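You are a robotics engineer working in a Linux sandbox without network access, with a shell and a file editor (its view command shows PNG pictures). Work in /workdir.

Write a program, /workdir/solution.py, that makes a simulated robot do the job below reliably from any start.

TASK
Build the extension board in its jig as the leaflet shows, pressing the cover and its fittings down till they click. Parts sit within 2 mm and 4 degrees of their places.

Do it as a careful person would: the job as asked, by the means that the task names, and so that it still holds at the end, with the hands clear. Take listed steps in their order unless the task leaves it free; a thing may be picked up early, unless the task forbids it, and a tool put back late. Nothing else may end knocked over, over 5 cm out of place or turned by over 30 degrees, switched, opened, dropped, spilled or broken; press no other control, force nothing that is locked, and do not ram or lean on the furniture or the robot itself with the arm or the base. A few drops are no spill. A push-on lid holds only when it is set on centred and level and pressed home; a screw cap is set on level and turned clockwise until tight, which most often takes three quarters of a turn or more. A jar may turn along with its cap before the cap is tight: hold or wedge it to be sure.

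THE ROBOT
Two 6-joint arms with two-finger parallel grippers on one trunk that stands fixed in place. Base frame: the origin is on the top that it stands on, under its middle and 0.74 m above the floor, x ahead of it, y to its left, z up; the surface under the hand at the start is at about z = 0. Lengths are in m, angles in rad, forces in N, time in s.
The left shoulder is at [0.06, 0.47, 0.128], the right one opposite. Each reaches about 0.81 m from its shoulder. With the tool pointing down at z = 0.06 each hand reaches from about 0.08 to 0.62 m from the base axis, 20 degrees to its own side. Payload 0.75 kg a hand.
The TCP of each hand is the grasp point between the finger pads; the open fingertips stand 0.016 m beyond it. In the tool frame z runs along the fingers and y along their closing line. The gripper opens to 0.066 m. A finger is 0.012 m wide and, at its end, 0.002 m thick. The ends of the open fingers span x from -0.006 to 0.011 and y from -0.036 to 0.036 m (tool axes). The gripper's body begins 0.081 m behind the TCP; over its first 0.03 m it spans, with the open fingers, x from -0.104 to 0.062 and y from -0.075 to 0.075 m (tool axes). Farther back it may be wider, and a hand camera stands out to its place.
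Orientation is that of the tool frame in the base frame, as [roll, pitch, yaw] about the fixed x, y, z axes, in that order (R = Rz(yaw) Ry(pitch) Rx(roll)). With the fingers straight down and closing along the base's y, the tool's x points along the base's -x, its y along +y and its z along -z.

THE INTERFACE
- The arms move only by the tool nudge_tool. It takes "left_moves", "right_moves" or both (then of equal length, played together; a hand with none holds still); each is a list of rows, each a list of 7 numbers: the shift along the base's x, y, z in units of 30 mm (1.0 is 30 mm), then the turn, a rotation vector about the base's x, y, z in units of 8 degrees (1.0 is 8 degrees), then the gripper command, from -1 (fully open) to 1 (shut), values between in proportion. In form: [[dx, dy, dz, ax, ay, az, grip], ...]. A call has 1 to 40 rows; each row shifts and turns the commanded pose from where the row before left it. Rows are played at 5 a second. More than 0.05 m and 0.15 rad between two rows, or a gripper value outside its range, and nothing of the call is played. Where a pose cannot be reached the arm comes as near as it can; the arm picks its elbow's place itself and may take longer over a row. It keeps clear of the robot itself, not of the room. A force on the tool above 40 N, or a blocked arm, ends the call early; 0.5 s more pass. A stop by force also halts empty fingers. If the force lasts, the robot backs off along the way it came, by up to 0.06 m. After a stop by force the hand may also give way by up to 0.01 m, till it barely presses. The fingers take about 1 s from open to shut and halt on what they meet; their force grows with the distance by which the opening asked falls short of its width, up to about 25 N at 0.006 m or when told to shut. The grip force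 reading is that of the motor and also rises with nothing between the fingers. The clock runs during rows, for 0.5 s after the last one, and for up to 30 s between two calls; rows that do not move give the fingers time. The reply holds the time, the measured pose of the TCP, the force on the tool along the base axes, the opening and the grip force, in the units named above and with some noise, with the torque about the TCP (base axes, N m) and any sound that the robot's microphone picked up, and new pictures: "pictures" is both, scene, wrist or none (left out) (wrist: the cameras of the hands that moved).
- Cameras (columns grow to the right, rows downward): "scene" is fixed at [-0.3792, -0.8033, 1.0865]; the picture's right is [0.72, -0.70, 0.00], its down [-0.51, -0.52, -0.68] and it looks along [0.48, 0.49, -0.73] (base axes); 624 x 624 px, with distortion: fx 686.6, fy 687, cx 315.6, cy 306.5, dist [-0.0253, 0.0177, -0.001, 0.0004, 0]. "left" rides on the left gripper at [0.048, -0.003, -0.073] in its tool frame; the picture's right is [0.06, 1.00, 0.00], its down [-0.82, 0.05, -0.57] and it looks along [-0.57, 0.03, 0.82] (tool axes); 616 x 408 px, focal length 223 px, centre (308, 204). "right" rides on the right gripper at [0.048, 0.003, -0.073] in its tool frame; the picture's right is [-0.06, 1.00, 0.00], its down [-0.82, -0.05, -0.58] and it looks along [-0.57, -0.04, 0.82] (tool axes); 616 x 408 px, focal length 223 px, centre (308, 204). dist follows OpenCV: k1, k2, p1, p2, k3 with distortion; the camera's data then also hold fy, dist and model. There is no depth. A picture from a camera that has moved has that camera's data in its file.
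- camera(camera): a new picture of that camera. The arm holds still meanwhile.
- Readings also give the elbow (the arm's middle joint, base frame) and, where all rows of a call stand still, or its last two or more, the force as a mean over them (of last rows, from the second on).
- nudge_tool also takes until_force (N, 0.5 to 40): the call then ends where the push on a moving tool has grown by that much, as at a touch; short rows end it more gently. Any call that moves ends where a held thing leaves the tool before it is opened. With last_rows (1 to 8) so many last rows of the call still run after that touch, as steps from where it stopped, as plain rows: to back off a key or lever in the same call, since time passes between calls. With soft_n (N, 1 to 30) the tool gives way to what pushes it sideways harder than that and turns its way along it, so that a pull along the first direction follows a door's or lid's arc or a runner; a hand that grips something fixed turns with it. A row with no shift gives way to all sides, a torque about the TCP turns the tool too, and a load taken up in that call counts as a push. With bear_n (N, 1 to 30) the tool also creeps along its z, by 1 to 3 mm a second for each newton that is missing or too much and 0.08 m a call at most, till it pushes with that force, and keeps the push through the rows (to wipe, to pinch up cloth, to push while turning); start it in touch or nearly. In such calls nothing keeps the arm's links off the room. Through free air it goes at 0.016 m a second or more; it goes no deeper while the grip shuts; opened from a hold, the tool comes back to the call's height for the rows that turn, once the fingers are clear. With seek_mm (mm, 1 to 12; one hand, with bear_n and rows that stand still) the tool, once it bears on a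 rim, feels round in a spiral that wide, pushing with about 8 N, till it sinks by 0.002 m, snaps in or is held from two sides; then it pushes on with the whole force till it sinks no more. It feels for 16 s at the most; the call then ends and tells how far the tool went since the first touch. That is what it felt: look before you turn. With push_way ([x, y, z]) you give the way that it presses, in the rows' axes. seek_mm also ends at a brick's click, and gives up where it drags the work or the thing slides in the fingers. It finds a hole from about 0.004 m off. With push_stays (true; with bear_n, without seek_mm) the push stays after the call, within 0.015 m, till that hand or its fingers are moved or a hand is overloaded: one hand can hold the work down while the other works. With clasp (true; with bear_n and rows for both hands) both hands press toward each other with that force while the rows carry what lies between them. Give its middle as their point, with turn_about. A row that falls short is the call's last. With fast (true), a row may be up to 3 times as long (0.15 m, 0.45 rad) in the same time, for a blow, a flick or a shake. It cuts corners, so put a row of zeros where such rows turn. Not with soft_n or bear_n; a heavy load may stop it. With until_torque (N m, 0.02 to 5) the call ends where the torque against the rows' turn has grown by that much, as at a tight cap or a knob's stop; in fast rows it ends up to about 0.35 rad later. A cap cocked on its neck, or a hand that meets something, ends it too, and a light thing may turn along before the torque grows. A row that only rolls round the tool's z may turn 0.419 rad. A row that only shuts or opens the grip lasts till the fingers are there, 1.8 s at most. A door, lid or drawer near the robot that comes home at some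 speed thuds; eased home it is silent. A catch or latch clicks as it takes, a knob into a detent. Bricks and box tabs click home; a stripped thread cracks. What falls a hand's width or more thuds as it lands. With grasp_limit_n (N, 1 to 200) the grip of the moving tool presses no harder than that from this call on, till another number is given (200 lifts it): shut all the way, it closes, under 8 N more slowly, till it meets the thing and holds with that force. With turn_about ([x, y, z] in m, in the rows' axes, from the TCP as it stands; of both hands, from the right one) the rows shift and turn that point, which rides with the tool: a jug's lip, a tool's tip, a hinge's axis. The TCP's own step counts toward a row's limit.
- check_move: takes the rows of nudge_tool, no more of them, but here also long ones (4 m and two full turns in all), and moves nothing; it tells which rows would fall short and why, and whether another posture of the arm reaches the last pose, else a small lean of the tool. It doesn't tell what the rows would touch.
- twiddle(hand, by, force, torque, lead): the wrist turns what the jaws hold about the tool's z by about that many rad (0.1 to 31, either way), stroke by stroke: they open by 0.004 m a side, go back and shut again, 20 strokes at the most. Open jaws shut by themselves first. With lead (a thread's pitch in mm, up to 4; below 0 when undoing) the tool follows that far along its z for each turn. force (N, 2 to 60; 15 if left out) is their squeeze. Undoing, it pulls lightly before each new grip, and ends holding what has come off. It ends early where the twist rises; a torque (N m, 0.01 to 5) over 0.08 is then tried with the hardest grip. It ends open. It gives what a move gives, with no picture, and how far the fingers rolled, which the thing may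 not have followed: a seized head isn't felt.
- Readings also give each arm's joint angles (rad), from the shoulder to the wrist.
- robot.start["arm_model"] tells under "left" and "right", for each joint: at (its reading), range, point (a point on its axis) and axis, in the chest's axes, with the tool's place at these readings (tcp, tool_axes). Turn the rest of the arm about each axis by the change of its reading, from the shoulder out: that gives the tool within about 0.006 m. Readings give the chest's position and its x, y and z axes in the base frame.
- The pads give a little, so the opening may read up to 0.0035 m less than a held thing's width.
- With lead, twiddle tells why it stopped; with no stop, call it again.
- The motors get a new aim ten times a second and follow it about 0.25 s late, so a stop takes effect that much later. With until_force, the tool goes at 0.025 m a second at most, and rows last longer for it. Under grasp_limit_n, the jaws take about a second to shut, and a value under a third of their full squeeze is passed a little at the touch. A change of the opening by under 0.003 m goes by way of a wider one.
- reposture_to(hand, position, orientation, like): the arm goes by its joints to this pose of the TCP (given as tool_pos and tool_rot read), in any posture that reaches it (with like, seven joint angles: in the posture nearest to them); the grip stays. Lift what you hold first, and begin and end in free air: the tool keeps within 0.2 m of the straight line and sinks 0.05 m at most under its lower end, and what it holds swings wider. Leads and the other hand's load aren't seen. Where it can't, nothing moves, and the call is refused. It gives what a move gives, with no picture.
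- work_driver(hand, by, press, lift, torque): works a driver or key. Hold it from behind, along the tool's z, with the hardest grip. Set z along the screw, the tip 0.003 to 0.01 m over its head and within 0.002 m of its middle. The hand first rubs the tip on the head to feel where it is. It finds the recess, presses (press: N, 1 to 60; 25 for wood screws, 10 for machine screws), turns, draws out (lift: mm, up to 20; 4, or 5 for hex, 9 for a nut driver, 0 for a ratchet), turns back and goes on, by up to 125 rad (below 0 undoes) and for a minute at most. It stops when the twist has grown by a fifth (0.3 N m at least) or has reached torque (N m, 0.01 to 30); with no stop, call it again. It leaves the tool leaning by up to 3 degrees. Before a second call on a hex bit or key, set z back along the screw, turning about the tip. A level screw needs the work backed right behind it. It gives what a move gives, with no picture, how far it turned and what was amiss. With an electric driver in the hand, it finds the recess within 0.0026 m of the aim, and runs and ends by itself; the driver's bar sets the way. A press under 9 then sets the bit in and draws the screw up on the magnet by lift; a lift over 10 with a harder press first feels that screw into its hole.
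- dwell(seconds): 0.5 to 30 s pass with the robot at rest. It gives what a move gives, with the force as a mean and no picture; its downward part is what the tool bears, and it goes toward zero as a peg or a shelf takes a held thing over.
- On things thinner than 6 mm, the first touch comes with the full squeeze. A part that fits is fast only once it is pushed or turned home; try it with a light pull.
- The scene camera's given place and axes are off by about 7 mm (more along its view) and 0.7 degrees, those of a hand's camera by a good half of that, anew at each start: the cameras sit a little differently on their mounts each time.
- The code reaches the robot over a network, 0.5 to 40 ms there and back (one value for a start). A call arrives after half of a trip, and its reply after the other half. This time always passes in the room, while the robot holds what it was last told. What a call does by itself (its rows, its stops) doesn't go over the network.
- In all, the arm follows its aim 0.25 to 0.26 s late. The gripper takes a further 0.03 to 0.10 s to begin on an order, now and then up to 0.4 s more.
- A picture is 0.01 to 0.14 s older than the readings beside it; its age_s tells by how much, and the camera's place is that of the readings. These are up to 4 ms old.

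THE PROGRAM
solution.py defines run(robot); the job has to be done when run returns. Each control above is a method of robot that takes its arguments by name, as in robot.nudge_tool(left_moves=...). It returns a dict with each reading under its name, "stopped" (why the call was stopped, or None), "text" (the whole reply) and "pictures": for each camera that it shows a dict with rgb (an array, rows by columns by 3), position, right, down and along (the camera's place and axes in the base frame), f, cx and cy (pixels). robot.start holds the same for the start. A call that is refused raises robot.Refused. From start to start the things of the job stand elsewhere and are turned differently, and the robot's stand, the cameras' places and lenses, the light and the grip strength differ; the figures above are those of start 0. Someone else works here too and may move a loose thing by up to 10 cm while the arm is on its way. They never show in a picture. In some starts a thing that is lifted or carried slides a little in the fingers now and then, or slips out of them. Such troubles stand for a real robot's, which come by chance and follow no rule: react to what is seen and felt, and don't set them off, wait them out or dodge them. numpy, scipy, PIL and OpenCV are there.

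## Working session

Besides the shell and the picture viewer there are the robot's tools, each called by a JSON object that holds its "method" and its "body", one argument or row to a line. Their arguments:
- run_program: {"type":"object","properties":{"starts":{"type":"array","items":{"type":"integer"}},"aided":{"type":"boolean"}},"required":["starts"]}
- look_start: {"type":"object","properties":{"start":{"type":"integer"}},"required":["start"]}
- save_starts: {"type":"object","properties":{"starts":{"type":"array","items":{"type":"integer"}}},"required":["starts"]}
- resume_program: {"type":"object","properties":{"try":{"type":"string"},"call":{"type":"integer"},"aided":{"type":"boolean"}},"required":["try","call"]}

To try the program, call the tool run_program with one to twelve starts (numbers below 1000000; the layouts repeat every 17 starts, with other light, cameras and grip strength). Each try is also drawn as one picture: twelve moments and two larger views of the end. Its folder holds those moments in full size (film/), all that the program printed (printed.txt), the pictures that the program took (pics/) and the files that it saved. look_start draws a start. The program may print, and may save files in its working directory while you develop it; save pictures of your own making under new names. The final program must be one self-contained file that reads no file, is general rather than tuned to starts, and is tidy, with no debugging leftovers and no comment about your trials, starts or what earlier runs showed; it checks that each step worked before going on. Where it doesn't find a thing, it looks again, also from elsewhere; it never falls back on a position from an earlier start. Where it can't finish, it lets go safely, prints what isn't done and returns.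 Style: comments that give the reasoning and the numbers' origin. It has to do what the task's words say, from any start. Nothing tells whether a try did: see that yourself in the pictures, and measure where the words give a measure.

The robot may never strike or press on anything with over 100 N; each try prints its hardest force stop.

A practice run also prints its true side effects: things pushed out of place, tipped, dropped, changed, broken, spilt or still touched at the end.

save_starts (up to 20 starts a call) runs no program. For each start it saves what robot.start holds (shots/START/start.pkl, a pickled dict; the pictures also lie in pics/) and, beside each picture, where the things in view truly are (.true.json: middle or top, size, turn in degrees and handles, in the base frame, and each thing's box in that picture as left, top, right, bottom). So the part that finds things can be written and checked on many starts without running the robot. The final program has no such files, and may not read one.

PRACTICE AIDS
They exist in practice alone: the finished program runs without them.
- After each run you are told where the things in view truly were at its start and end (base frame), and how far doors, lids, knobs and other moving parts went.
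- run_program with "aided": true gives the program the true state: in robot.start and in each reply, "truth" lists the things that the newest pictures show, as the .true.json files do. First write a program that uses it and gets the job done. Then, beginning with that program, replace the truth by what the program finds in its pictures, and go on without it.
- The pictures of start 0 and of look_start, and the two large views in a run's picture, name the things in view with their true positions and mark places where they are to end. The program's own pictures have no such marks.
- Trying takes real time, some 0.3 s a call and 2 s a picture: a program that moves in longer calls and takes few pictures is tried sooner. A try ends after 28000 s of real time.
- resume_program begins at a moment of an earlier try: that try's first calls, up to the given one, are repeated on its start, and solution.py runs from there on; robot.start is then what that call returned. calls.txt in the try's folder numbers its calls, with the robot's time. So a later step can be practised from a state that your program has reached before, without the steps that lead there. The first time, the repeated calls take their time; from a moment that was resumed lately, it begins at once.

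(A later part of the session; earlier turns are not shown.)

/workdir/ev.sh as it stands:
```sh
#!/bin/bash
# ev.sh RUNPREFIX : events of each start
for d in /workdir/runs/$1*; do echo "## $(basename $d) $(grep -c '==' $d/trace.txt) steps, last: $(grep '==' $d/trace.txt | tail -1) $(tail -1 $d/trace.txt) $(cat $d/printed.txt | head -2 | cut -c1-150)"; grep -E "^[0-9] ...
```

{"method": "run_program", "body": {
  "starts": [19,20,22,24,25,26,27,28],
  "aided": true
}}

```text
start 19: the program ran to its end; ended at 947 s after 387 calls; force stops 0; side effects: none; picture: runs/024_start19/film.png
truly, at the start (base frame, m): white lower shell middle [0.222, 0.299, 0.011], turned -101.0 degrees; red contact strip middle [0.371, -0.49, 0.012], turned -21.0 degrees; green contact strip middle [0.363, -0.275, 0.017], turned -90.0 degrees; black contact strip middle [0.085, -0.266, 0.012], turned 75.0 degrees; terminal block middle [0.201, 0.082, 0.01], turned 115.0 degrees; blue cover middle [0.435, -0.025, 0.014], turned -96.0 degrees; socket insert middle [0.094, -0.072, 0.01], turned 169.0 degrees; socket insert middle [0.425, -0.224, 0.01], turned 89.0 degrees; socket insert middle [0.61, -0.306, 0.01], turned 98.0 degrees; socket insert middle [0.555, -0.24, 0.01], turned -107.0 degrees; switch module middle [0.512, 0.389, 0.011], turned 26.0 degrees; fuse holder middle [0.365, 0.176, 0.011], turned 136.0 degrees; pilot lens middle [0.343, 0.264, 0.01], turned 51.0 degrees; strip stand middle [0.33, -0.275, 0.006], turned -90.0 degrees; leaflet middle [0.617, 0.042, 0.133], turned -89.0 degrees; small parts stand middle [0.405, 0.395, 0.007], turned -90.0 degrees
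truly, at the end (base frame, m): white lower shell middle [0.3, 0.027, 0.021], turned -90.0 degrees; blue cover middle [0.3, 0.026, 0.036], turned -90.0 degrees; socket insert middle [0.3, 0.019, 0.049], turned -90.0 degrees; socket insert middle [0.3, -0.073, 0.049], turned -90.0 degrees; socket insert middle [0.3, 0.065, 0.049], turned -90.0 degrees; socket insert middle [0.3, -0.027, 0.049], turned -90.0 degrees; switch module middle [0.3, 0.105, 0.051], turned -90.0 degrees; fuse holder middle [0.287, 0.135, 0.052], turned 133.0 degrees; pilot lens middle [0.314, 0.135, 0.051], turned 136.0 degrees; small parts stand middle [0.405, 0.395, 0.007], turned -90.0 degrees; strip stand middle [0.328, -0.275, 0.006], turned -90.0 degrees

start 20: the program ran to its end; ended at 1003 s after 410 calls; force stops 0; side effects: none; picture: runs/024_start20/film.png
truly, at the start (base frame, m): white lower shell middle [0.333, 0.354, 0.011], turned -88.0 degrees; red contact strip middle [0.33, -0.275, 0.017], turned -90.0 degrees; green contact strip middle [0.363, -0.275, 0.017], turned -90.0 degrees; black contact strip middle [0.129, -0.244, 0.012], turned 106.0 degrees; terminal block middle [0.127, 0.169, 0.01], turned 163.0 degrees; blue cover middle [0.411, -0.019, 0.014], turned 96.0 degrees; socket insert middle [0.588, -0.245, 0.01], turned -81.0 degrees; socket insert middle [0.323, -0.439, 0.01], turned 41.0 degrees; socket insert middle [0.361, -0.522, 0.01], turned 166.0 degrees; socket insert middle [0.583, -0.335, 0.01], turned 47.0 degrees; switch module middle [0.401, 0.23, 0.011], turned 166.0 degrees; fuse holder middle [0.173, 0.264, 0.011], turned -30.0 degrees; pilot lens middle [0.408, 0.328, 0.01], turned 3.0 degrees; leaflet middle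 [0.621, 0.138, 0.133], turned -90.0 degrees; strip stand middle [0.33, -0.275, 0.006], turned -90.0 degrees; small parts stand middle [0.405, 0.395, 0.007], turned -90.0 degrees
truly, at the end (base frame, m): white lower shell middle [0.3, 0.027, 0.021], turned -90.0 degrees; blue cover middle [0.3, 0.025, 0.036], turned -90.0 degrees; socket insert middle [0.3, 0.064, 0.049], turned -90.0 degrees; socket insert middle [0.3, -0.028, 0.049], turned -90.0 degrees; socket insert middle [0.3, -0.074, 0.049], turned -90.0 degrees; socket insert middle [0.3, 0.018, 0.049], turned -90.0 degrees; switch module middle [0.3, 0.104, 0.051], turned -90.0 degrees; fuse holder middle [0.286, 0.134, 0.052], turned 42.0 degrees; pilot lens middle [0.313, 0.134, 0.051], turned 161.0 degrees; small parts stand middle [0.405, 0.395, 0.007], turned -90.0 degrees; strip stand middle [0.328, -0.275, 0.006], turned -90.0 degrees

start 22: the program ran to its end; ended at 972 s after 371 calls; force stops 0; side effects: none; picture: runs/024_start22/film.png
truly, at the start (base frame, m): white lower shell middle [0.331, 0.301, 0.011], turned -93.0 degrees; red contact strip middle [0.134, -0.303, 0.012], turned 90.0 degrees; green contact strip middle [0.363, -0.375, 0.017], turned -90.0 degrees; black contact strip middle [0.421, -0.517, 0.012], turned 180.0 degrees; terminal block middle [0.519, 0.222, 0.01], turned -2.0 degrees; blue cover middle [0.429, -0.076, 0.014], turned 86.0 degrees; socket insert middle [0.545, -0.38, 0.01], turned 5.0 degrees; socket insert middle [0.434, -0.278, 0.01], turned -86.0 degrees; socket insert middle [0.451, -0.382, 0.01], turned 62.0 degrees; socket insert middle [0.506, -0.564, 0.01], turned -86.0 degrees; switch module middle [0.199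, 0.234, 0.011], turned -130.0 degrees; fuse holder middle [0.207, 0.136, 0.011], turned -52.0 degrees; pilot lens middle [0.524, 0.336, 0.01], turned -61.0 degrees; strip stand middle [0.33, -0.375, 0.006], turned -90.0 degrees; leaflet middle [0.601, -0.04, 0.133], turned -87.0 degrees; small parts stand middle [0.405, 0.295, 0.007], turned -90.0 degrees
truly, at the end (base frame, m): white lower shell middle [0.3, -0.073, 0.021], turned -90.0 degrees; blue cover middle [0.3, -0.074, 0.036], turned -90.0 degrees; socket insert middle [0.3, -0.035, 0.049], turned -90.0 degrees; socket insert middle [0.3, -0.173, 0.049], turned -90.0 degrees; socket insert middle [0.3, -0.127, 0.049], turned -90.0 degrees; socket insert middle [0.3, -0.081, 0.049], turned -90.0 degrees; switch module middle [0.3, 0.005, 0.051], turned 90.0 degrees; fuse holder middle [0.286, 0.035, 0.052], turned -172.0 degrees; pilot lens middle [0.313, 0.035, 0.051], turned 149.0 degrees; strip stand middle [0.329, -0.375, 0.006], turned -90.0 degrees; small parts stand middle [0.405, 0.295, 0.007], turned -90.0 degrees; white tray middle [0.235, 0.82, 0.013], turned -90.0 degrees

start 24: the program ran to its end; ended at 952 s after 394 calls; force stops 0; side effects: none; picture: runs/024_start24/film.png
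truly, at the start (base frame, m): white lower shell middle [0.207, 0.357, 0.011], turned -86.0 degrees; red contact strip middle [0.23, -0.275, 0.017], turned -90.0 degrees; green contact strip middle [0.336, -0.507, 0.012], turned 171.0 degrees; black contact strip middle [0.115, -0.191, 0.012], turned -162.0 degrees; terminal block middle [0.093, 0.352, 0.01], turned -64.0 degrees; blue cover middle [0.303, 0.077, 0.014], turned -84.0 degrees; socket insert middle [0.528, -0.289, 0.01], turned 16.0 degrees; socket insert middle [0.056, -0.321, 0.01], turned -70.0 degrees; socket insert middle [0.32, -0.111, 0.01], turned 174.0 degrees; socket insert middle [0.268, -0.414, 0.01], turned -95.0 degrees; switch module middle [0.398, 0.431, 0.011], turned 64.0 degrees; fuse holder middle [0.372, 0.257, 0.011], turned 136.0 degrees; pilot lens middle [0.119, 0.173, 0.01], turned 45.0 degrees; leaflet middle [0.512, 0.025, 0.133], turned -88.0 degrees; strip stand middle [0.23, -0.275, 0.006], turned -90.0 degrees; small parts stand middle [0.305, 0.395, 0.007], turned -90.0 degrees
truly, at the end (base frame, m): white lower shell middle [0.2, 0.026, 0.021], turned -90.0 degrees; blue cover middle [0.2, 0.025, 0.036], turned -90.0 degrees; socket insert middle [0.2, 0.018, 0.049], turned -90.0 degrees; socket insert middle [0.2, -0.028, 0.049], turned -90.0 degrees; socket insert middle [0.2, -0.074, 0.049], turned -90.0 degrees; socket insert middle [0.2, 0.064, 0.049], turned -90.0 degrees; switch module middle [0.2, 0.104, 0.052], turned -91.0 degrees; fuse holder middle [0.187, 0.134, 0.052], turned -167.0 degrees; pilot lens middle [0.214, 0.134, 0.051], turned -11.0 degrees; small parts stand middle [0.305, 0.395, 0.007], turned -90.0 degrees; strip stand middle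 [0.229, -0.275, 0.006], turned -90.0 degrees

start 25: the program ran to its end; ended at 854 s after 371 calls; force stops 0; side effects: none; picture: runs/024_start25/film.png
truly, at the start (base frame, m): white lower shell middle [0.306, 0.23, 0.011], turned 179.0 degrees; red contact strip middle [0.48, -0.431, 0.012], turned 91.0 degrees; green contact strip middle [0.404, -0.262, 0.017], turned -107.0 degrees; black contact strip middle [0.341, -0.243, 0.017], turned -107.0 degrees; terminal block middle [0.217, 0.093, 0.01], turned 30.0 degrees; blue cover middle [0.431, 0.009, 0.014], turned -77.0 degrees; socket insert middle [0.211, -0.203, 0.01], turned -65.0 degrees; socket insert middle [0.519, -0.273, 0.01], turned 114.0 degrees; socket insert middle [0.557, -0.367, 0.01], turned 20.0 degrees; socket insert middle [0.385, -0.408, 0.01], turned 90.0 degrees; switch module middle [0.262, 0.309, 0.011], turned -108.0 degrees; fuse holder middle [0.346, 0.433, 0.011], turned 167.0 degrees; pilot lens middle [0.539, 0.363, 0.01], turned -148.0 degrees; strip stand middle [0.373, -0.252, 0.006], turned -107.0 degrees; leaflet middle [0.622, 0.022, 0.133], turned -90.0 degrees; small parts stand middle [0.405, 0.395, 0.007], turned -90.0 degrees
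truly, at the end (base frame, m): white lower shell middle [0.3, 0.027, 0.021], turned -90.0 degrees; blue cover middle [0.3, 0.025, 0.036], turned -90.0 degrees; socket insert middle [0.3, -0.028, 0.049], turned -90.0 degrees; socket insert middle [0.3, 0.018, 0.049], turned -89.0 degrees; socket insert middle [0.3, 0.064, 0.049], turned -90.0 degrees; socket insert middle [0.301, -0.074, 0.049], turned -90.0 degrees; switch module middle [0.301, 0.104, 0.05], turned -90.0 degrees; fuse holder middle [0.287, 0.135, 0.053], turned 170.0 degrees; pilot lens middle [0.314, 0.134, 0.051], turned 161.0 degrees; strip stand middle [0.371, -0.252, 0.006], turned -107.0 degrees

start 26: the program ran to its end; ended at 767 s after 243 calls; force stops 0; side effects: none; picture: runs/024_start26/film.png
truly, at the start (base frame, m): white lower shell middle [0.222, 0.357, 0.011], turned 83.0 degrees; red contact strip middle [0.454, -0.388, 0.012], turned -66.0 degrees; green contact strip middle [0.044, -0.313, 0.012], turned -110.0 degrees; black contact strip middle [0.2, -0.279, 0.017], turned -89.0 degrees; terminal block middle [0.112, 0.066, 0.01], turned -21.0 degrees; blue cover middle [0.325, 0.022, 0.014], turned 93.0 degrees; socket insert middle [0.104, -0.024, 0.01], turned 165.0 degrees; socket insert middle [0.42, -0.245, 0.01], turned 159.0 degrees; socket insert middle [0.364, -0.378, 0.01], turned 78.0 degrees; socket insert middle [0.207, -0.445, 0.01], turned 154.0 degrees; switch module middle [0.352, 0.284, 0.011], turned 169.0 degrees; fuse holder middle [0.313, 0.184, 0.011], turned -114.0 degrees; pilot lens middle [0.425, 0.266, 0.01], turned -70.0 degrees; strip stand middle [0.233, -0.278, 0.006], turned -89.0 degrees; leaflet middle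 [0.499, 0.025, 0.133], turned -90.0 degrees; small parts stand middle [0.305, 0.395, 0.007], turned -90.0 degrees
truly, at the end (base frame, m): white lower shell middle [0.2, 0.026, 0.021], turned -90.0 degrees; red contact strip middle [0.183, -0.006, 0.026], turned -90.0 degrees; green contact strip middle [0.2, -0.006, 0.026], turned -90.0 degrees; black contact strip middle [0.215, -0.005, 0.026], turned -90.0 degrees; terminal block middle [0.199, 0.117, 0.024], turned -89.0 degrees; blue cover middle [0.2, 0.025, 0.036], turned -90.0 degrees; socket insert middle [0.104, -0.024, 0.01], turned 165.0 degrees; socket insert middle [0.42, -0.245, 0.01], turned 159.0 degrees; socket insert middle [0.364, -0.378, 0.01], turned 78.0 degrees; socket insert middle [0.207, -0.445, 0.01], turned 154.0 degrees; switch module middle [0.352, 0.284, 0.011], turned 169.0 degrees; pilot lens middle [0.425, 0.266, 0.01], turned -70.0 degrees; small parts stand middle [0.305, 0.395, 0.007], turned -90.0 degrees; strip stand middle [0.233, -0.278, 0.006], turned -89.0 degrees
Stopped because the pictures disagree about the socket. Not built in: socket, socket, socket, socket, switch, pilot lens, fuse holder

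start 27: the program ran to its end; ended at 911 s after 389 calls; force stops 0; side effects: none; picture: runs/024_start27/film.png
truly, at the start (base frame, m): white lower shell middle [0.29, 0.367, 0.011], turned -66.0 degrees; red contact strip middle [0.336, -0.256, 0.017], turned -86.0 degrees; green contact strip middle [0.62, -0.306, 0.012], turned 35.0 degrees; black contact strip middle [0.303, -0.258, 0.017], turned -86.0 degrees; terminal block middle [0.426, 0.292, 0.01], turned 8.0 degrees; blue cover middle [0.398, 0.006, 0.014], turned -93.0 degrees; socket insert middle [0.112, -0.317, 0.01], turned 99.0 degrees; socket insert middle [0.111, -0.073, 0.01], turned 115.0 degrees; socket insert middle [0.445, -0.359, 0.01], turned -94.0 degrees; socket insert middle [0.359, -0.436, 0.01], turned 163.0 degrees; switch module middle [0.389, 0.172, 0.011], turned -150.0 degrees; fuse holder middle [0.471, 0.306, 0.011], turned 42.0 degrees; pilot lens middle [0.561, 0.452, 0.01], turned -117.0 degrees; strip stand middle [0.336, -0.256, 0.006], turned -86.0 degrees; leaflet middle [0.61, 0.077, 0.133], turned -88.0 degrees; small parts stand middle [0.405, 0.395, 0.007], turned -90.0 degrees
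truly, at the end (base frame, m): white lower shell middle [0.3, 0.027, 0.021], turned -90.0 degrees; blue cover middle [0.3, 0.026, 0.036], turned -90.0 degrees; socket insert middle [0.3, 0.019, 0.049], turned -90.0 degrees; socket insert middle [0.3, -0.027, 0.049], turned -90.0 degrees; socket insert middle [0.3, -0.073, 0.049], turned -90.0 degrees; socket insert middle [0.3, 0.065, 0.049], turned -90.0 degrees; switch module middle [0.3, 0.105, 0.051], turned 90.0 degrees; fuse holder middle [0.286, 0.135, 0.052], turned 172.0 degrees; pilot lens middle [0.313, 0.135, 0.051], turned 175.0 degrees; small parts stand middle [0.405, 0.395, 0.007], turned -90.0 degrees; strip stand middle [0.334, -0.256, 0.006], turned -86.0 degrees

start 28: the program ran to its end; ended at 1058 s after 409 calls; force stops 0; side effects: none; picture: runs/024_start28/film.png
truly, at the start (base frame, m): white lower shell middle [0.191, 0.308, 0.011], turned 78.0 degrees; red contact strip middle [0.118, -0.22, 0.012], turned -116.0 degrees; green contact strip middle [0.473, -0.145, 0.012], turned -86.0 degrees; black contact strip middle [0.43, -0.346, 0.012], turned 110.0 degrees; terminal block middle [0.383, 0.266, 0.01], turned 173.0 degrees; blue cover middle [0.405, 0.053, 0.014], turned -92.0 degrees; socket insert middle [0.208, -0.005, 0.01], turned -99.0 degrees; socket insert middle [0.207, -0.2, 0.01], turned 84.0 degrees; socket insert middle [0.327, -0.511, 0.01], turned 96.0 degrees; socket insert middle [0.524, -0.363, 0.01], turned -90.0 degrees; switch module middle [0.137, 0.038, 0.011], turned 108.0 degrees; fuse holder middle [0.397, 0.468, 0.011], turned 28.0 degrees; pilot lens middle [0.48, 0.124, 0.01], turned 8.0 degrees; strip stand middle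 [0.33, -0.325, 0.006], turned -90.0 degrees; leaflet middle [0.614, -0.067, 0.133], turned -88.0 degrees; small parts stand middle [0.405, 0.345, 0.007], turned -90.0 degrees
truly, at the end (base frame, m): white lower shell middle [0.3, -0.023, 0.021], turned -90.0 degrees; blue cover middle [0.3, -0.025, 0.036], turned -90.0 degrees; socket insert middle [0.3, -0.078, 0.049], turned -90.0 degrees; socket insert middle [0.3, -0.032, 0.049], turned -90.0 degrees; socket insert middle [0.3, -0.124, 0.049], turned -90.0 degrees; socket insert middle [0.3, 0.014, 0.049], turned -91.0 degrees; switch module middle [0.301, 0.055, 0.052], turned -90.0 degrees; fuse holder middle [0.287, 0.085, 0.052], turned -146.0 degrees; pilot lens middle [0.314, 0.084, 0.051], turned -132.0 degrees; strip stand middle [0.33, -0.325, 0.006], turned -90.0 degrees; small parts stand middle [0.405, 0.345, 0.007], turned -90.0 degrees; white tray middle [0.235, 0.87, 0.013], turned -90.0 degrees
```

```bash
cd /workdir && ls && wc -l src/* && ./ev.sh 024 2>&1 | cut -c1-220 | head -120
```

```text
__pycache__
b1.py
b2.py
b3.py
b4.py
build.py
bundle.py
c1.py
closeset.pkl
cm2.pkl
crop.py
cs.py
d1.py
d2.py
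d3.py
d4.py
d5.py
data.py
dev.py
e1.py
ed.py
ev.sh
f1.py
f2.py
g1.py
g2.py
g3.py
g4.py
j1.py
j2.py
j3.py
k1.py
k2.py
k3.py
k4.py
kin0.py
l1.py
lay.py
lg.py
m1.py
m2.py
m3.py
mkset.py
mont.py
o0
o1
old
p1.py
pics
pm.py
q1.py
q2.py
q3.py
q4.py
r_gl.py
r_small.py
r_strip.py
refine.py
rp.py
rs.py
runs
rv.py
rw.py
s1.py
sg.py
sg2.py
shots
side.py
sideset.pkl
sl.py
solution.py
src
start0
t1.py
t2.py
t3.py
v
vis.py
w1.py
w2.py
x1.py
x10.py
x11.py
x12.py
x13.py
x2.py
x3.py
x4.py
x5.py
x5r.py
x6.py
x6r.py
x7.py
x8.py
x9.py
y1.py
y2.py
y3.py
      0 src/__pycache__
     80 src/a_geom.py
     85 src/b_mesh.py
    192 src/c_models.py
    257 src/d_vision.py
     38 src/e_kinematics.py
    224 src/f_arm.py
     72 src/g_calibration.py
    291 src/h_room.py
    209 src/i_search.py
    308 src/j_lookout.py
    470 src/k_job.py
   2226 totalwc: src/__pycache__: Is a directory
```

```bash
cd /workdir && cat src/k_job*
```

```text
from j_lookout import *
#<
# ---------------------------------------------------------------------------------------------
# The job
# ---------------------------------------------------------------------------------------------

CELLS = np.stack(np.meshgrid(np.arange(-10, 670, 25), np.arange(-725, 740, 25), [10.0]), -1).reshape(-1, 3)
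WORKABLE = 40  # a transfer that costs more would come within a millimetre or so of something


class Job:
    def __init__(self, robot):
        self.arms, self.room = [Arm(robot, hand) for hand in ("left", "right")], Room()
        self.lookout, self.active = Lookout(self.arms, self.room), None
        self.unseen = np.ones(len(CELLS))  # how much each cell of the table is worth another look
        self.done = 0                      # how many of the steps
        self.latest = {}                   # each arm's last picture with nothing in its hand
        self.phase = 'start'  #dev

    # Getting about ---------------------------------------------------------------------------

    def travel(self, arm, goal, picture=False):
        if self.active not in (None, arm):
            self.park(self.active)
        self.active = arm
        points, skip = hand_points(arm.gap if arm.held else max(arm.gap, arm.opening)), []
        if arm.held:
            thing, in_tool = arm.held
            points, skip = np.vstack([points, carry(in_tool, load_points(thing.kind))]), [thing]
        arm.follow(plan_way(arm, arm.within_reach(goal), self.room.obstacles(skip), points), picture)

    def park(self, arm):
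        """Straight ahead of its own base, an arm is clear of the other one and of the leaflet."""
        self.travel(arm, pose((290, 480 * arm.side, 200), DOWN))
        self.active = None

    def rise(self, arm, height, picture=False):
        arm.move(arm.within_reach(raised(arm.tool, height)), picture=picture)

    # Looking ---------------------------------------------------------------------------------

    def coverage(self, camera, view):
        """How well each cell shows from there, with the gripper in the picture as in `view`."""
        uv = view.project(carry(inv(camera), CELLS))
        shown = np.mean([view.shows(uv + step) for step in ((0, 25), (0, -25), (25, 0), (-25, 0))], 0)
        return shown ** 2 * command(camera, CELLS) ** 2

    def look(self, arm, target=None):
        view = self.latest[arm] = arm.view()
        self.lookout.observe(view, target)
        self.unseen *= 1 - 0.8 * self.coverage(view.camera, view)
        return view

    def explore(self):
        """Takes the picture that shows most of what has been seen least."""
        self.phase = 'explore'  #dev
        obstacles, options = self.room.obstacles(), []
        # Till the leaflet is found, the hands stay farther back than they started.
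        front = 600 if self.room.loose(LEAFLET) else 280
        for arm, waist, radius, yaw in itertools.product(
                self.arms, range(-90, 31, 15), (230, 330, 430), range(0, 360, 45)):
            place = arm.shoulder * [1, 1, 0] + rot(Z * waist * DEG * arm.side) @ [radius, 0, 230]
            T = pose(place, rot(Z * yaw * DEG) @ DOWN)
            if place[0] < front and place[1] * arm.side > 60 and arm.spare(T) > 0.1:
                worth = self.unseen @ self.coverage(T @ arm.mount, self.latest[arm])
                options.append((worth * (1 if arm is self.active else 0.6), arm, T))
        for _, arm, T in sorted(options, key=lambda option: -option[0]):
            if obstacles.gaps(carry(T, hand_points(WIDEST))).min() > NEAR - 1:
                self.travel(arm, T, picture=True)
                self.look(arm)
                return

    def look_down(self, arm, place, height, yaw):
        """Brings the hand over a place, turned as nearly as can be by `yaw`, for a picture of it."""
        obstacles = self.room.obstacles()
        for turn in sorted(np.arange(-5, 7) * 30 * DEG, key=abs):
            T = pose(np.r_[place[:2], height], rot(Z * (yaw + turn)) @ DOWN) @ pose(-15 * X)
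            T = arm.within_reach(T)
            if arm.spare(T) > 0.05 and obstacles.gaps(carry(T, hand_points(WIDEST))).min() > 12:
                return self.travel(arm, T, picture=True)

    def look_across(self, T, kind, avoid=None):
        """Goes where the camera best shows the height of both ends of a part, and returns that arm.

        With `avoid`, the camera comes to stand at least 80 mm from that place.
        """
        half = (kind.mesh.high - kind.mesh.low) / 2
        axis = np.eye(3)[half[:2].argmax()]
        ends = carry(T, (kind.mesh.high + kind.mesh.low) / 2 + np.outer([-1, 1], axis * half))
        along, obstacles, options = (ends[1] - ends[0]) / np.linalg.norm(ends[1] - ends[0]), self.room.obstacles(), []
        for arm, yaw, lean, distance in itertools.product(self.arms, range(0, 360, 15), (0, 12, 24, 36), (125, 150, 190, 240)):
            # The part is to show in the upper half of the picture, which the fingers leave free.
            turn = pose(turn=rot(Z * yaw * DEG) @ DOWN @ rot(-Y * lean * DEG))
            tool = pose(ends.mean(0) - carry(turn @ arm.mount, distance * np.array([0, -0.33, 0.94]))) @ turn
            camera, view = tool @ arm.mount, self.latest[arm]
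            uv, higher, farther = (view.project(carry(inv(camera), ends + step)) for step in (0, Z, along))
            a, b = higher - uv, farther - uv
            worth = (np.abs(a[:, 0] * b[:, 1] - a[:, 1] * b[:, 0]) / np.linalg.norm(b, axis=1)).min()  # px for each mm
            if ((np.abs(uv - [308, 90]) < [270, 75]).all()
                    and (avoid is None or np.linalg.norm(camera[:3, 3] - avoid) > 80)):
                options.append((worth * (1 if arm is self.active else 0.6), arm, tool))
        for _, arm, tool in sorted(options, key=lambda option: -option[0]):
            points = carry(tool, hand_points(WIDEST))
            if (arm.spare(tool) > 0.12 and arm.spare(raised(tool, 30)) > 0.05 and points[:, 2].min() > CRUISE - 5
                    and obstacles.gaps(points).min() > NEAR - 3):
                arm.opening = WIDEST
                self.travel(arm, tool, picture=True)
                return arm
        self.look_down(self.active, T[:3, 3], 140, 0)
        return self.active

    def miss(self, place):
        """A thing has gone from this place: it was moved by up to 100 mm, or has fallen and bounced."""
        distance = np.linalg.norm((CELLS - place)[:, :2], axis=1)
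        self.unseen = np.maximum(self.unseen, 0.02 + 5 * np.exp(-0.5 * (distance / 80) ** 2))

    def lacking(self, kinds):
        return [kind for kind in kinds if sum(thing.kind is kind for thing in self.room.things) < COUNTS[kind]]

    def survey(self):
        for arm in self.arms:
            self.lookout.see_fingers(arm)
            self.look(arm)
            for opening in (40, 14):
                arm.grip(opening, picture=True)
                self.lookout.see_fingers(arm)
            self.latest[arm] = arm.view()
        for arm in self.arms:
            self.park(arm)
        for _ in range(20):
            if not self.lacking([JIG, LEAFLET]):
                break
            self.explore()
        else:
            raise Setback("the jig or the leaflet cannot be found")
        jig = self.lookout.jig
        for arm in self.arms:
            # Close views of the jig from two sides tie both arms to it.
            self.phase = 'jig'  #dev
            for aside, height, yaw in ((150, 190, 20), (130, 140, 70)):
                T = pose(jig.T[:3, 3] + [-20, aside * arm.side, height], rot(-Z * yaw * DEG * arm.side) @ DOWN)
                self.travel(arm, T, picture=True)
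                self.look(arm)
        self.lookout.tied = True
        for _ in range(16):
            if not self.lacking([kind for kind, _ in STEPS]):
                break
            self.explore()

    # Picking up ------------------------------------------------------------------------------

    def plan(self, thing, place, kept=None):
        """A transfer to its place if that can be done; else to a free spot, upright if possible."""
        kind, obstacles, best = thing.kind, self.room.obstacles([thing]), Transfer(np.inf, *[None] * 4)
        if thing.rest.upright and place is not None:
            turns = [flat(0, 0, 0, 2 * np.pi * k / kind.turns) for k in range(kind.turns)]
            best = plan_transfer(self.arms, thing, [self.lookout.board @ place @ turn for turn in turns], obstacles, kept)
        sides = [rest for rest in rests_of(kind) if abs(rest.T[2, 2]) < 0.5 and not thing.rest.upright]
        for rests in (rests_of(kind)[:1], sides):
            if best.cost > WORKABLE:
                spots = [T for rest in rests for T in self.room.free_spots(thing, rest)]
                other = plan_transfer(self.arms, thing, spots, obstacles, kept)
                best = other if other.cost < best.cost / 2 else best
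        return best

    def choose(self, kind, place):
        for looks in range(25):
            things = sorted(self.room.loose(kind), key=lambda thing: -thing.merit)[:COUNTS[kind]]
            if things and (looks > 8 or not self.lacking([kind])):
                break
            if looks == 2:
                self.lookout.fallen.add(kind)
            self.explore()
        else:
            raise Setback(f"the {kind.name} cannot be found")

        def urgency(thing):
            """One that lies on the board is in the way of the others. Else the most awkward goes
            first, while there is most room round its place."""
            if self.room.height(thing.T[None, :3, 3], kind)[0] > SHELL_TOP:
                return 1000 - np.linalg.norm((thing.T - self.lookout.board @ place)[:3, 3])
            cost = self.plan(thing, place).cost
            return cost if cost < WORKABLE else -min(cost, 1e9)

        return max(things, key=urgency) if len(things) > 1 else things[0]

    def approach(self, thing, place):
        """Looks at a thing from above, then from close by, planning anew after each picture."""
        kind, plan, view, wary = thing.kind, None, None, True
        if thing.doubt is not None or kind is SWITCH:  # a tilt, also the rocker's, shows only from the side
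            self.phase = 'side'  #dev
            self.look(self.look_across(thing.T, kind), thing)
        for _ in range(10):
            if thing not in self.room.things:
                self.miss(thing.T[:3, 3])
                raise Setback(f"the {kind.name} is not where it was")
            plan = self.plan(thing, place, plan)
            if plan.cost > (10 * WORKABLE if view else np.finfo(float).max):
                self.room.things.remove(thing)
                self.miss(thing.T[:3, 3])
                raise Setback(f"the {kind.name} cannot be taken where it lies")
            arm, T = plan.arm, thing.T @ plan.grasp.tool
            trace('plan', kind.name, arm.hand, plan.cost, plan.opening, thing.T[:3, 3], tw(inv(pose(turn=DOWN)) @ plan.grasp.tool), plan.target[:3, 3])  #dev
            if (T @ arm.mount)[2, 2] > -0.5:  # the camera would look along the table
                T = pose(carry(T, FINGERTIP), rot(Z * yaw_of(T @ pose(turn=DOWN))) @ DOWN) @ pose(-FINGERTIP)
            close = arm.within_reach(raised(T, headroom(thing, T) + 8))
            # The camera looks back past the fingers, so a long part shows whole only from ahead.
            high = arm.within_reach(raised(close, 42) if kind.radius < 100 else raised(close, 90) @ pose(60 * X))
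            if arm.spare(high) < 0 or self.room.obstacles().gaps(carry(high, hand_points(WIDEST))).min() < 8:
                high = arm.within_reach(raised(close, 42))
            is_high, is_close = (view and view.arm is arm and np.linalg.norm(off[:3]) < 18 and np.linalg.norm(off[3:]) < 10 * DEG
                                 for off in (to_twist(inv(station) @ arm.tool) for station in (high, close)))
            if is_close and (thing.confirmed[0] is view or not wary):
                return plan
            wary = wary and not is_close  # what the close picture does not confirm is looked at once more
            self.phase = 'close' if is_high else 'hover'  #dev
            arm.opening = plan.opening
            if is_high:
                arm.move(close, picture=True)
            else:
                self.travel(arm, high, picture=True)
            view = self.look(arm, thing)
            if not is_high and thing.confirmed[0] is not view and thing in self.room.things:
                self.room.things.remove(thing)
        raise Setback(f"the pictures disagree about the {kind.name}")

    def pick(self, thing, plan):
        kind, arm, grasp = thing.kind, plan.arm, plan.grasp
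        goal = thing.T @ grasp.tool
        above = headroom(thing, goal)
        self.phase = 'descend'  #dev
        arm.opening = plan.opening
        if np.linalg.norm(rotvec(inv(arm.tool)[:3, :3] @ goal[:3, :3])) > 12 * DEG:
            self.travel(arm, raised(goal, above + 25))
        arm.home_in(raised(goal, above + 4), 1, FINGERTIP)
        if arm.lower((arm.tool - goal)[2, 3]) > 3.5:
            raise Setback(f"the fingers do not get down beside the {kind.name}")
        arm.grip(0)
        trace('grasp', arm.gap, tw(inv(goal) @ arm.tool), truth_of(thing, arm.reply))  #dev
        if abs(arm.gap + 1 - grasp.width) > 2.5:  # the pads give by about 1 mm
            self.lookout.fallen.add(kind)
            raise Setback(f"the {kind.name} is not between the fingers")
        # The pads centre the part and lay it flat between them; the rest of the miss remains.
        tips = pose(FINGERTIP)
        miss = to_twist(inv(arm.tool @ tips) @ goal @ tips) * [1, 0, 1, 0, 1, 0]
        arm.held, arm.width = (thing, tips @ from_twist(miss) @ inv(grasp.tool @ tips)), arm.gap
        arm.anchor, thing.sighting, thing.distance = inv(arm.mount) @ arm.held[1], None, np.inf
        self.phase = 'lift'  #dev
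        self.rise(arm, 35, picture=True)
        self.lookout.see_in_hand(arm)

    # Putting down ----------------------------------------------------------------------------

    def let_go(self, arm):
        self.phase = 'open'  #dev
        arm.opening, arm.held = arm.gap, None
        arm.grip(min(arm.gap + 1 + LET_GO, WIDEST))

    def set_down(self, arm, target=None):
        """Puts the held part on the table, at `target` or at a free spot, to be taken afresh."""
        self.phase = 'aside'  #dev
        thing, in_tool = arm.held
        rests, obstacles = rests_of(thing.kind), self.room.obstacles([thing])
        if target is None:
            spots = self.room.free_spots(thing, thing.rest)
            costs = [strain(arm, T @ inv(in_tool)) + obstacles.crowding(carry(T @ inv(in_tool), hand_points(arm.gap + 8)))
                     + np.linalg.norm((T - thing.T)[:2, 3]) / 200 for T in spots]
            if min(costs, default=np.inf) == np.inf:
                raise Setback(f"there is no free spot for the {thing.kind.name}")
            target = spots[np.argmin(costs)]
        self.travel(arm, raised(target, 30) @ inv(in_tool), picture=True)
        self.lookout.see_in_hand(arm)
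        goal = target @ inv(arm.held[1])
        arm.home_in(raised(goal, 7), 2.5)
        arm.lower((arm.tool - goal)[2, 3] + 0.5)
        self.let_go(arm)
        thing.rest = max(rests, key=lambda rest: rest.T[2, :3] @ target[2, :3])
        x, y, _, yaw = thing.rest.place(thing.T)
        thing.T, thing.doubt, thing.lead = flat(x, y, 0, yaw) @ thing.rest.T, None, 0
        thing.distance = 300
        self.lookout.fallen.add(thing.kind)
        self.rise(arm, headroom(thing, arm.tool) + 25)

    def insert(self, arm, place):
        """Lowers the held part into its place, to just short of its catch if it has one."""
        thing, lookout = arm.held[0], self.lookout
        kind = thing.kind

        def over(height):
            return lookout.board @ raised(place, height) @ inv(arm.held[1])

        def offset():
            return (inv(lookout.board @ place) @ thing.T)[:3, 3]

        def inside():
            return latched(arm.heard) or offset()[2] < kind.proud and np.hypot(*offset()[:2]) < 4

        def take_aim(pushed=False):
            lookout.see_in_hand(arm, pushed)
            lookout.register(arm.view())

        self.phase = 'carry'  #dev
        self.travel(arm, over(kind.depth + 25), picture=True)
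        take_aim()
        for attempt in range(3):
            self.phase = 'near'  #dev
            arm.move(over(kind.depth + 11), picture=True)
            take_aim(pushed=attempt > 0)
            self.phase = 'insert'  #dev
            arm.home_in(over(kind.depth + 3.5), 0.35, arm.held[1][:3, 3])
            trace('over', tw(inv(lookout.board @ place) @ thing.T))  #dev
            arm.lower(offset()[2] - 2.5 * kind.clicks)
            trace('in', tw(inv(lookout.board @ place) @ thing.T), arm.heard.split(), truth_of(thing, arm.reply))  #dev
            if not inside():
                arm.seek()
                trace('in', tw(inv(lookout.board @ place) @ thing.T), arm.heard.split(), truth_of(thing, arm.reply))  #dev
            if inside():
                return
            trace('EV blocked', kind.name)  #dev
            self.rise(arm, 22)
        raise Setback(f"the {kind.name} does not go in")

    def press(self, arm, thing, turn):
        """Presses on a part with the shut fingers, ever harder, till it is heard to snap in."""
        self.phase = 'press'  #dev
        top = carry(thing.T, [-16 * (thing.kind is COVER), 0, thing.kind.top])  # a bar between two windows
        touch = pose(top, turn) @ pose(-FINGERTIP)
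        if np.linalg.norm((touch - arm.tool)[:3, 3]) > 70 or arm is not self.active:
            self.travel(arm, raised(touch, 25))
        arm.grip(0)
        arm.home_in(raised(touch, 9), 1)
        arm.lower((arm.tool - touch)[2, 3] - 2)
        aim = arm.aim
        for force in (3, 7, 11, 16, 0, 7, 16, 22):
            arm.play([arm.pushed(aim, force)], 2)
            trace('press', force, carry(inv(thing.T) @ arm.tool, FINGERTIP) - [0, 0, thing.kind.top], arm.heard.split())  #dev
            if latched(arm.heard):
                break
        arm.play([aim], 1)
        arm.move(arm.within_reach(raised(touch, 35)))

    def verify(self, arm, thing):
        """Whether a part lies in its place. If it has no click to prove that, it is seen from the side."""
        self.phase = 'verify'  #dev
        if thing.kind.clicks and self.lookout.in_place(arm.view(), thing):
            return True
        view = self.look_across(thing.T, thing.kind).view()
        return (self.lookout.in_place(view, thing)
                or self.lookout.in_place(self.look_across(thing.T, thing.kind, view.camera[:3, 3]).view(), thing))

    def seat(self, arm, thing, place):
        """Leaves a part in its place, checks that it lies there, and presses it home."""
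        kind = thing.kind
        self.let_go(arm)
        thing.seat, thing.T, left = place, self.lookout.board @ place, arm.tool
        try:
            self.phase = 'verify'  #dev
            self.rise(arm, headroom(thing, left) + 15, picture=kind.clicks)
            if not latched(arm.heard) and not self.verify(arm, thing):
                raise Setback(f"the {kind.name} does not lie in its place")
            if kind.clicks and not latched(arm.heard):
                self.press(arm, thing, left[:3, :3])
                if not latched(arm.heard):
                    raise Setback(f"the {kind.name} does not click")
        except Setback:
            thing.seat, thing.lead, thing.distance = None, 0, 300
            thing.doubt = reframe(thing.T, spread(2, min(np.degrees(4 / kind.radius), 8)))
            self.lookout.fallen.add(kind)
            raise

    # The steps -------------------------------------------------------------------------------

    def build_in(self, kind, place):
        thing = self.choose(kind, place)
        plan = self.approach(thing, place)
        self.pick(thing, plan)
        arm, seat = plan.arm, inv(self.lookout.board) @ plan.target
        if np.linalg.norm((seat - place)[:3, 3]) > 10:
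            self.set_down(arm, plan.target)
            raise Setback(f"the {kind.name} had to be put down and taken another way")
        place, arm.heard = turned_like(kind, place, seat), ""
        try:
            self.insert(arm, place)
        except Setback:
            # One that slips out just over its place may have dropped into it.
            if arm.holds() or np.linalg.norm((thing.T - self.lookout.board @ place)[:2, 3]) > 5:
                raise
        self.seat(arm, thing, place)
        if not self.room.loose(kind) or COUNTS[kind] == 1:
            self.lookout.fallen.discard(kind)
        if sum(other.kind is kind for other in self.room.built()) == COUNTS[kind]:
            self.room.things = [other for other in self.room.things if other not in self.room.loose(kind)]

    def recover(self):
        """Empties the hand, gets it clear and looks at what has become of the part."""
        self.phase = 'recover'  #dev
        arm = self.active
        if arm is None:
            return
        if arm.holds():
            self.rise(arm, 25)
            return self.set_down(arm)
        thing = arm.held and arm.held[0]
        if arm.opening == 0:
            self.let_go(arm)
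        self.rise(arm, max(75 - arm.tool[2, 3], 15))
        if thing:
            self.room.things.remove(thing)
            self.lookout.fallen.add(thing.kind)
            self.miss(thing.T[:3, 3])
            arm.opening = WIDEST
            for height, turn in ((130, 0), (170, QUARTER), (170, -QUARTER)):
                if self.lacking([thing.kind]):
                    self.look_down(arm, thing.T[:3, 3], height + thing.kind.radius / 2, yaw_of(arm.tool @ pose(turn=DOWN)) + turn)
                    self.look(arm)
        else:
            self.look(arm)

    def attempt(self, step, *arguments, tries=14):
        """Tries a step, recovering from each setback. Returns the last one if it never succeeds."""
        trouble = None
        for arm in self.arms:
            arm.mishaps.clear()
        tries = min(tries, 6)  #dev
        for _ in range(tries):
            trace('==', self.kind, self.arms[0].reply['time'])  #dev
            try:
                if trouble:
                    self.recover()
                return step(*arguments)
            except (Setback, self.arms[0].robot.Refused) as setback:
                trace('EV setback', self.kind, self.phase, setback)  #dev
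                trouble = setback
                if self.active:
                    self.active.mishaps.append(self.active.tool)
        return trouble

    def stand_clear(self):
        if self.active and self.active.held:
            self.recover()
        if self.active:
            self.park(self.active)

    def run(self):
        trouble = self.attempt(self.survey, tries=3)
        while not trouble and self.done < len(STEPS):
            self.kind = STEPS[self.done][0].name  #dev
            trouble = self.attempt(self.build_in, *STEPS[self.done])
            self.done += not trouble
        self.kind = 'end'  #dev
        self.attempt(self.stand_clear, tries=3)
        if trouble:
            print(f"Stopped because {trouble}. Not built in:", ", ".join(kind.name for kind, _ in STEPS[self.done:]))


def headroom(thing, tool):
    """How far the fingertips have to rise from a tool pose to be over a thing's top."""
    top = carry(thing.T, thing.kind.mesh.corners)[:, 2].max()
    return top - carry(tool, FINGERTIP)[2] + 5 * np.sin(tilt_of(tool))


def latched(heard):
    """A catch snaps as it takes, and pops if it lets go again."""
    return heard.rfind("snap") > heard.rfind("pop")


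def run(robot):
    return devrun(robot, Job)  #dev
    Job(robot).run()
from dev import devrun  #dev
```

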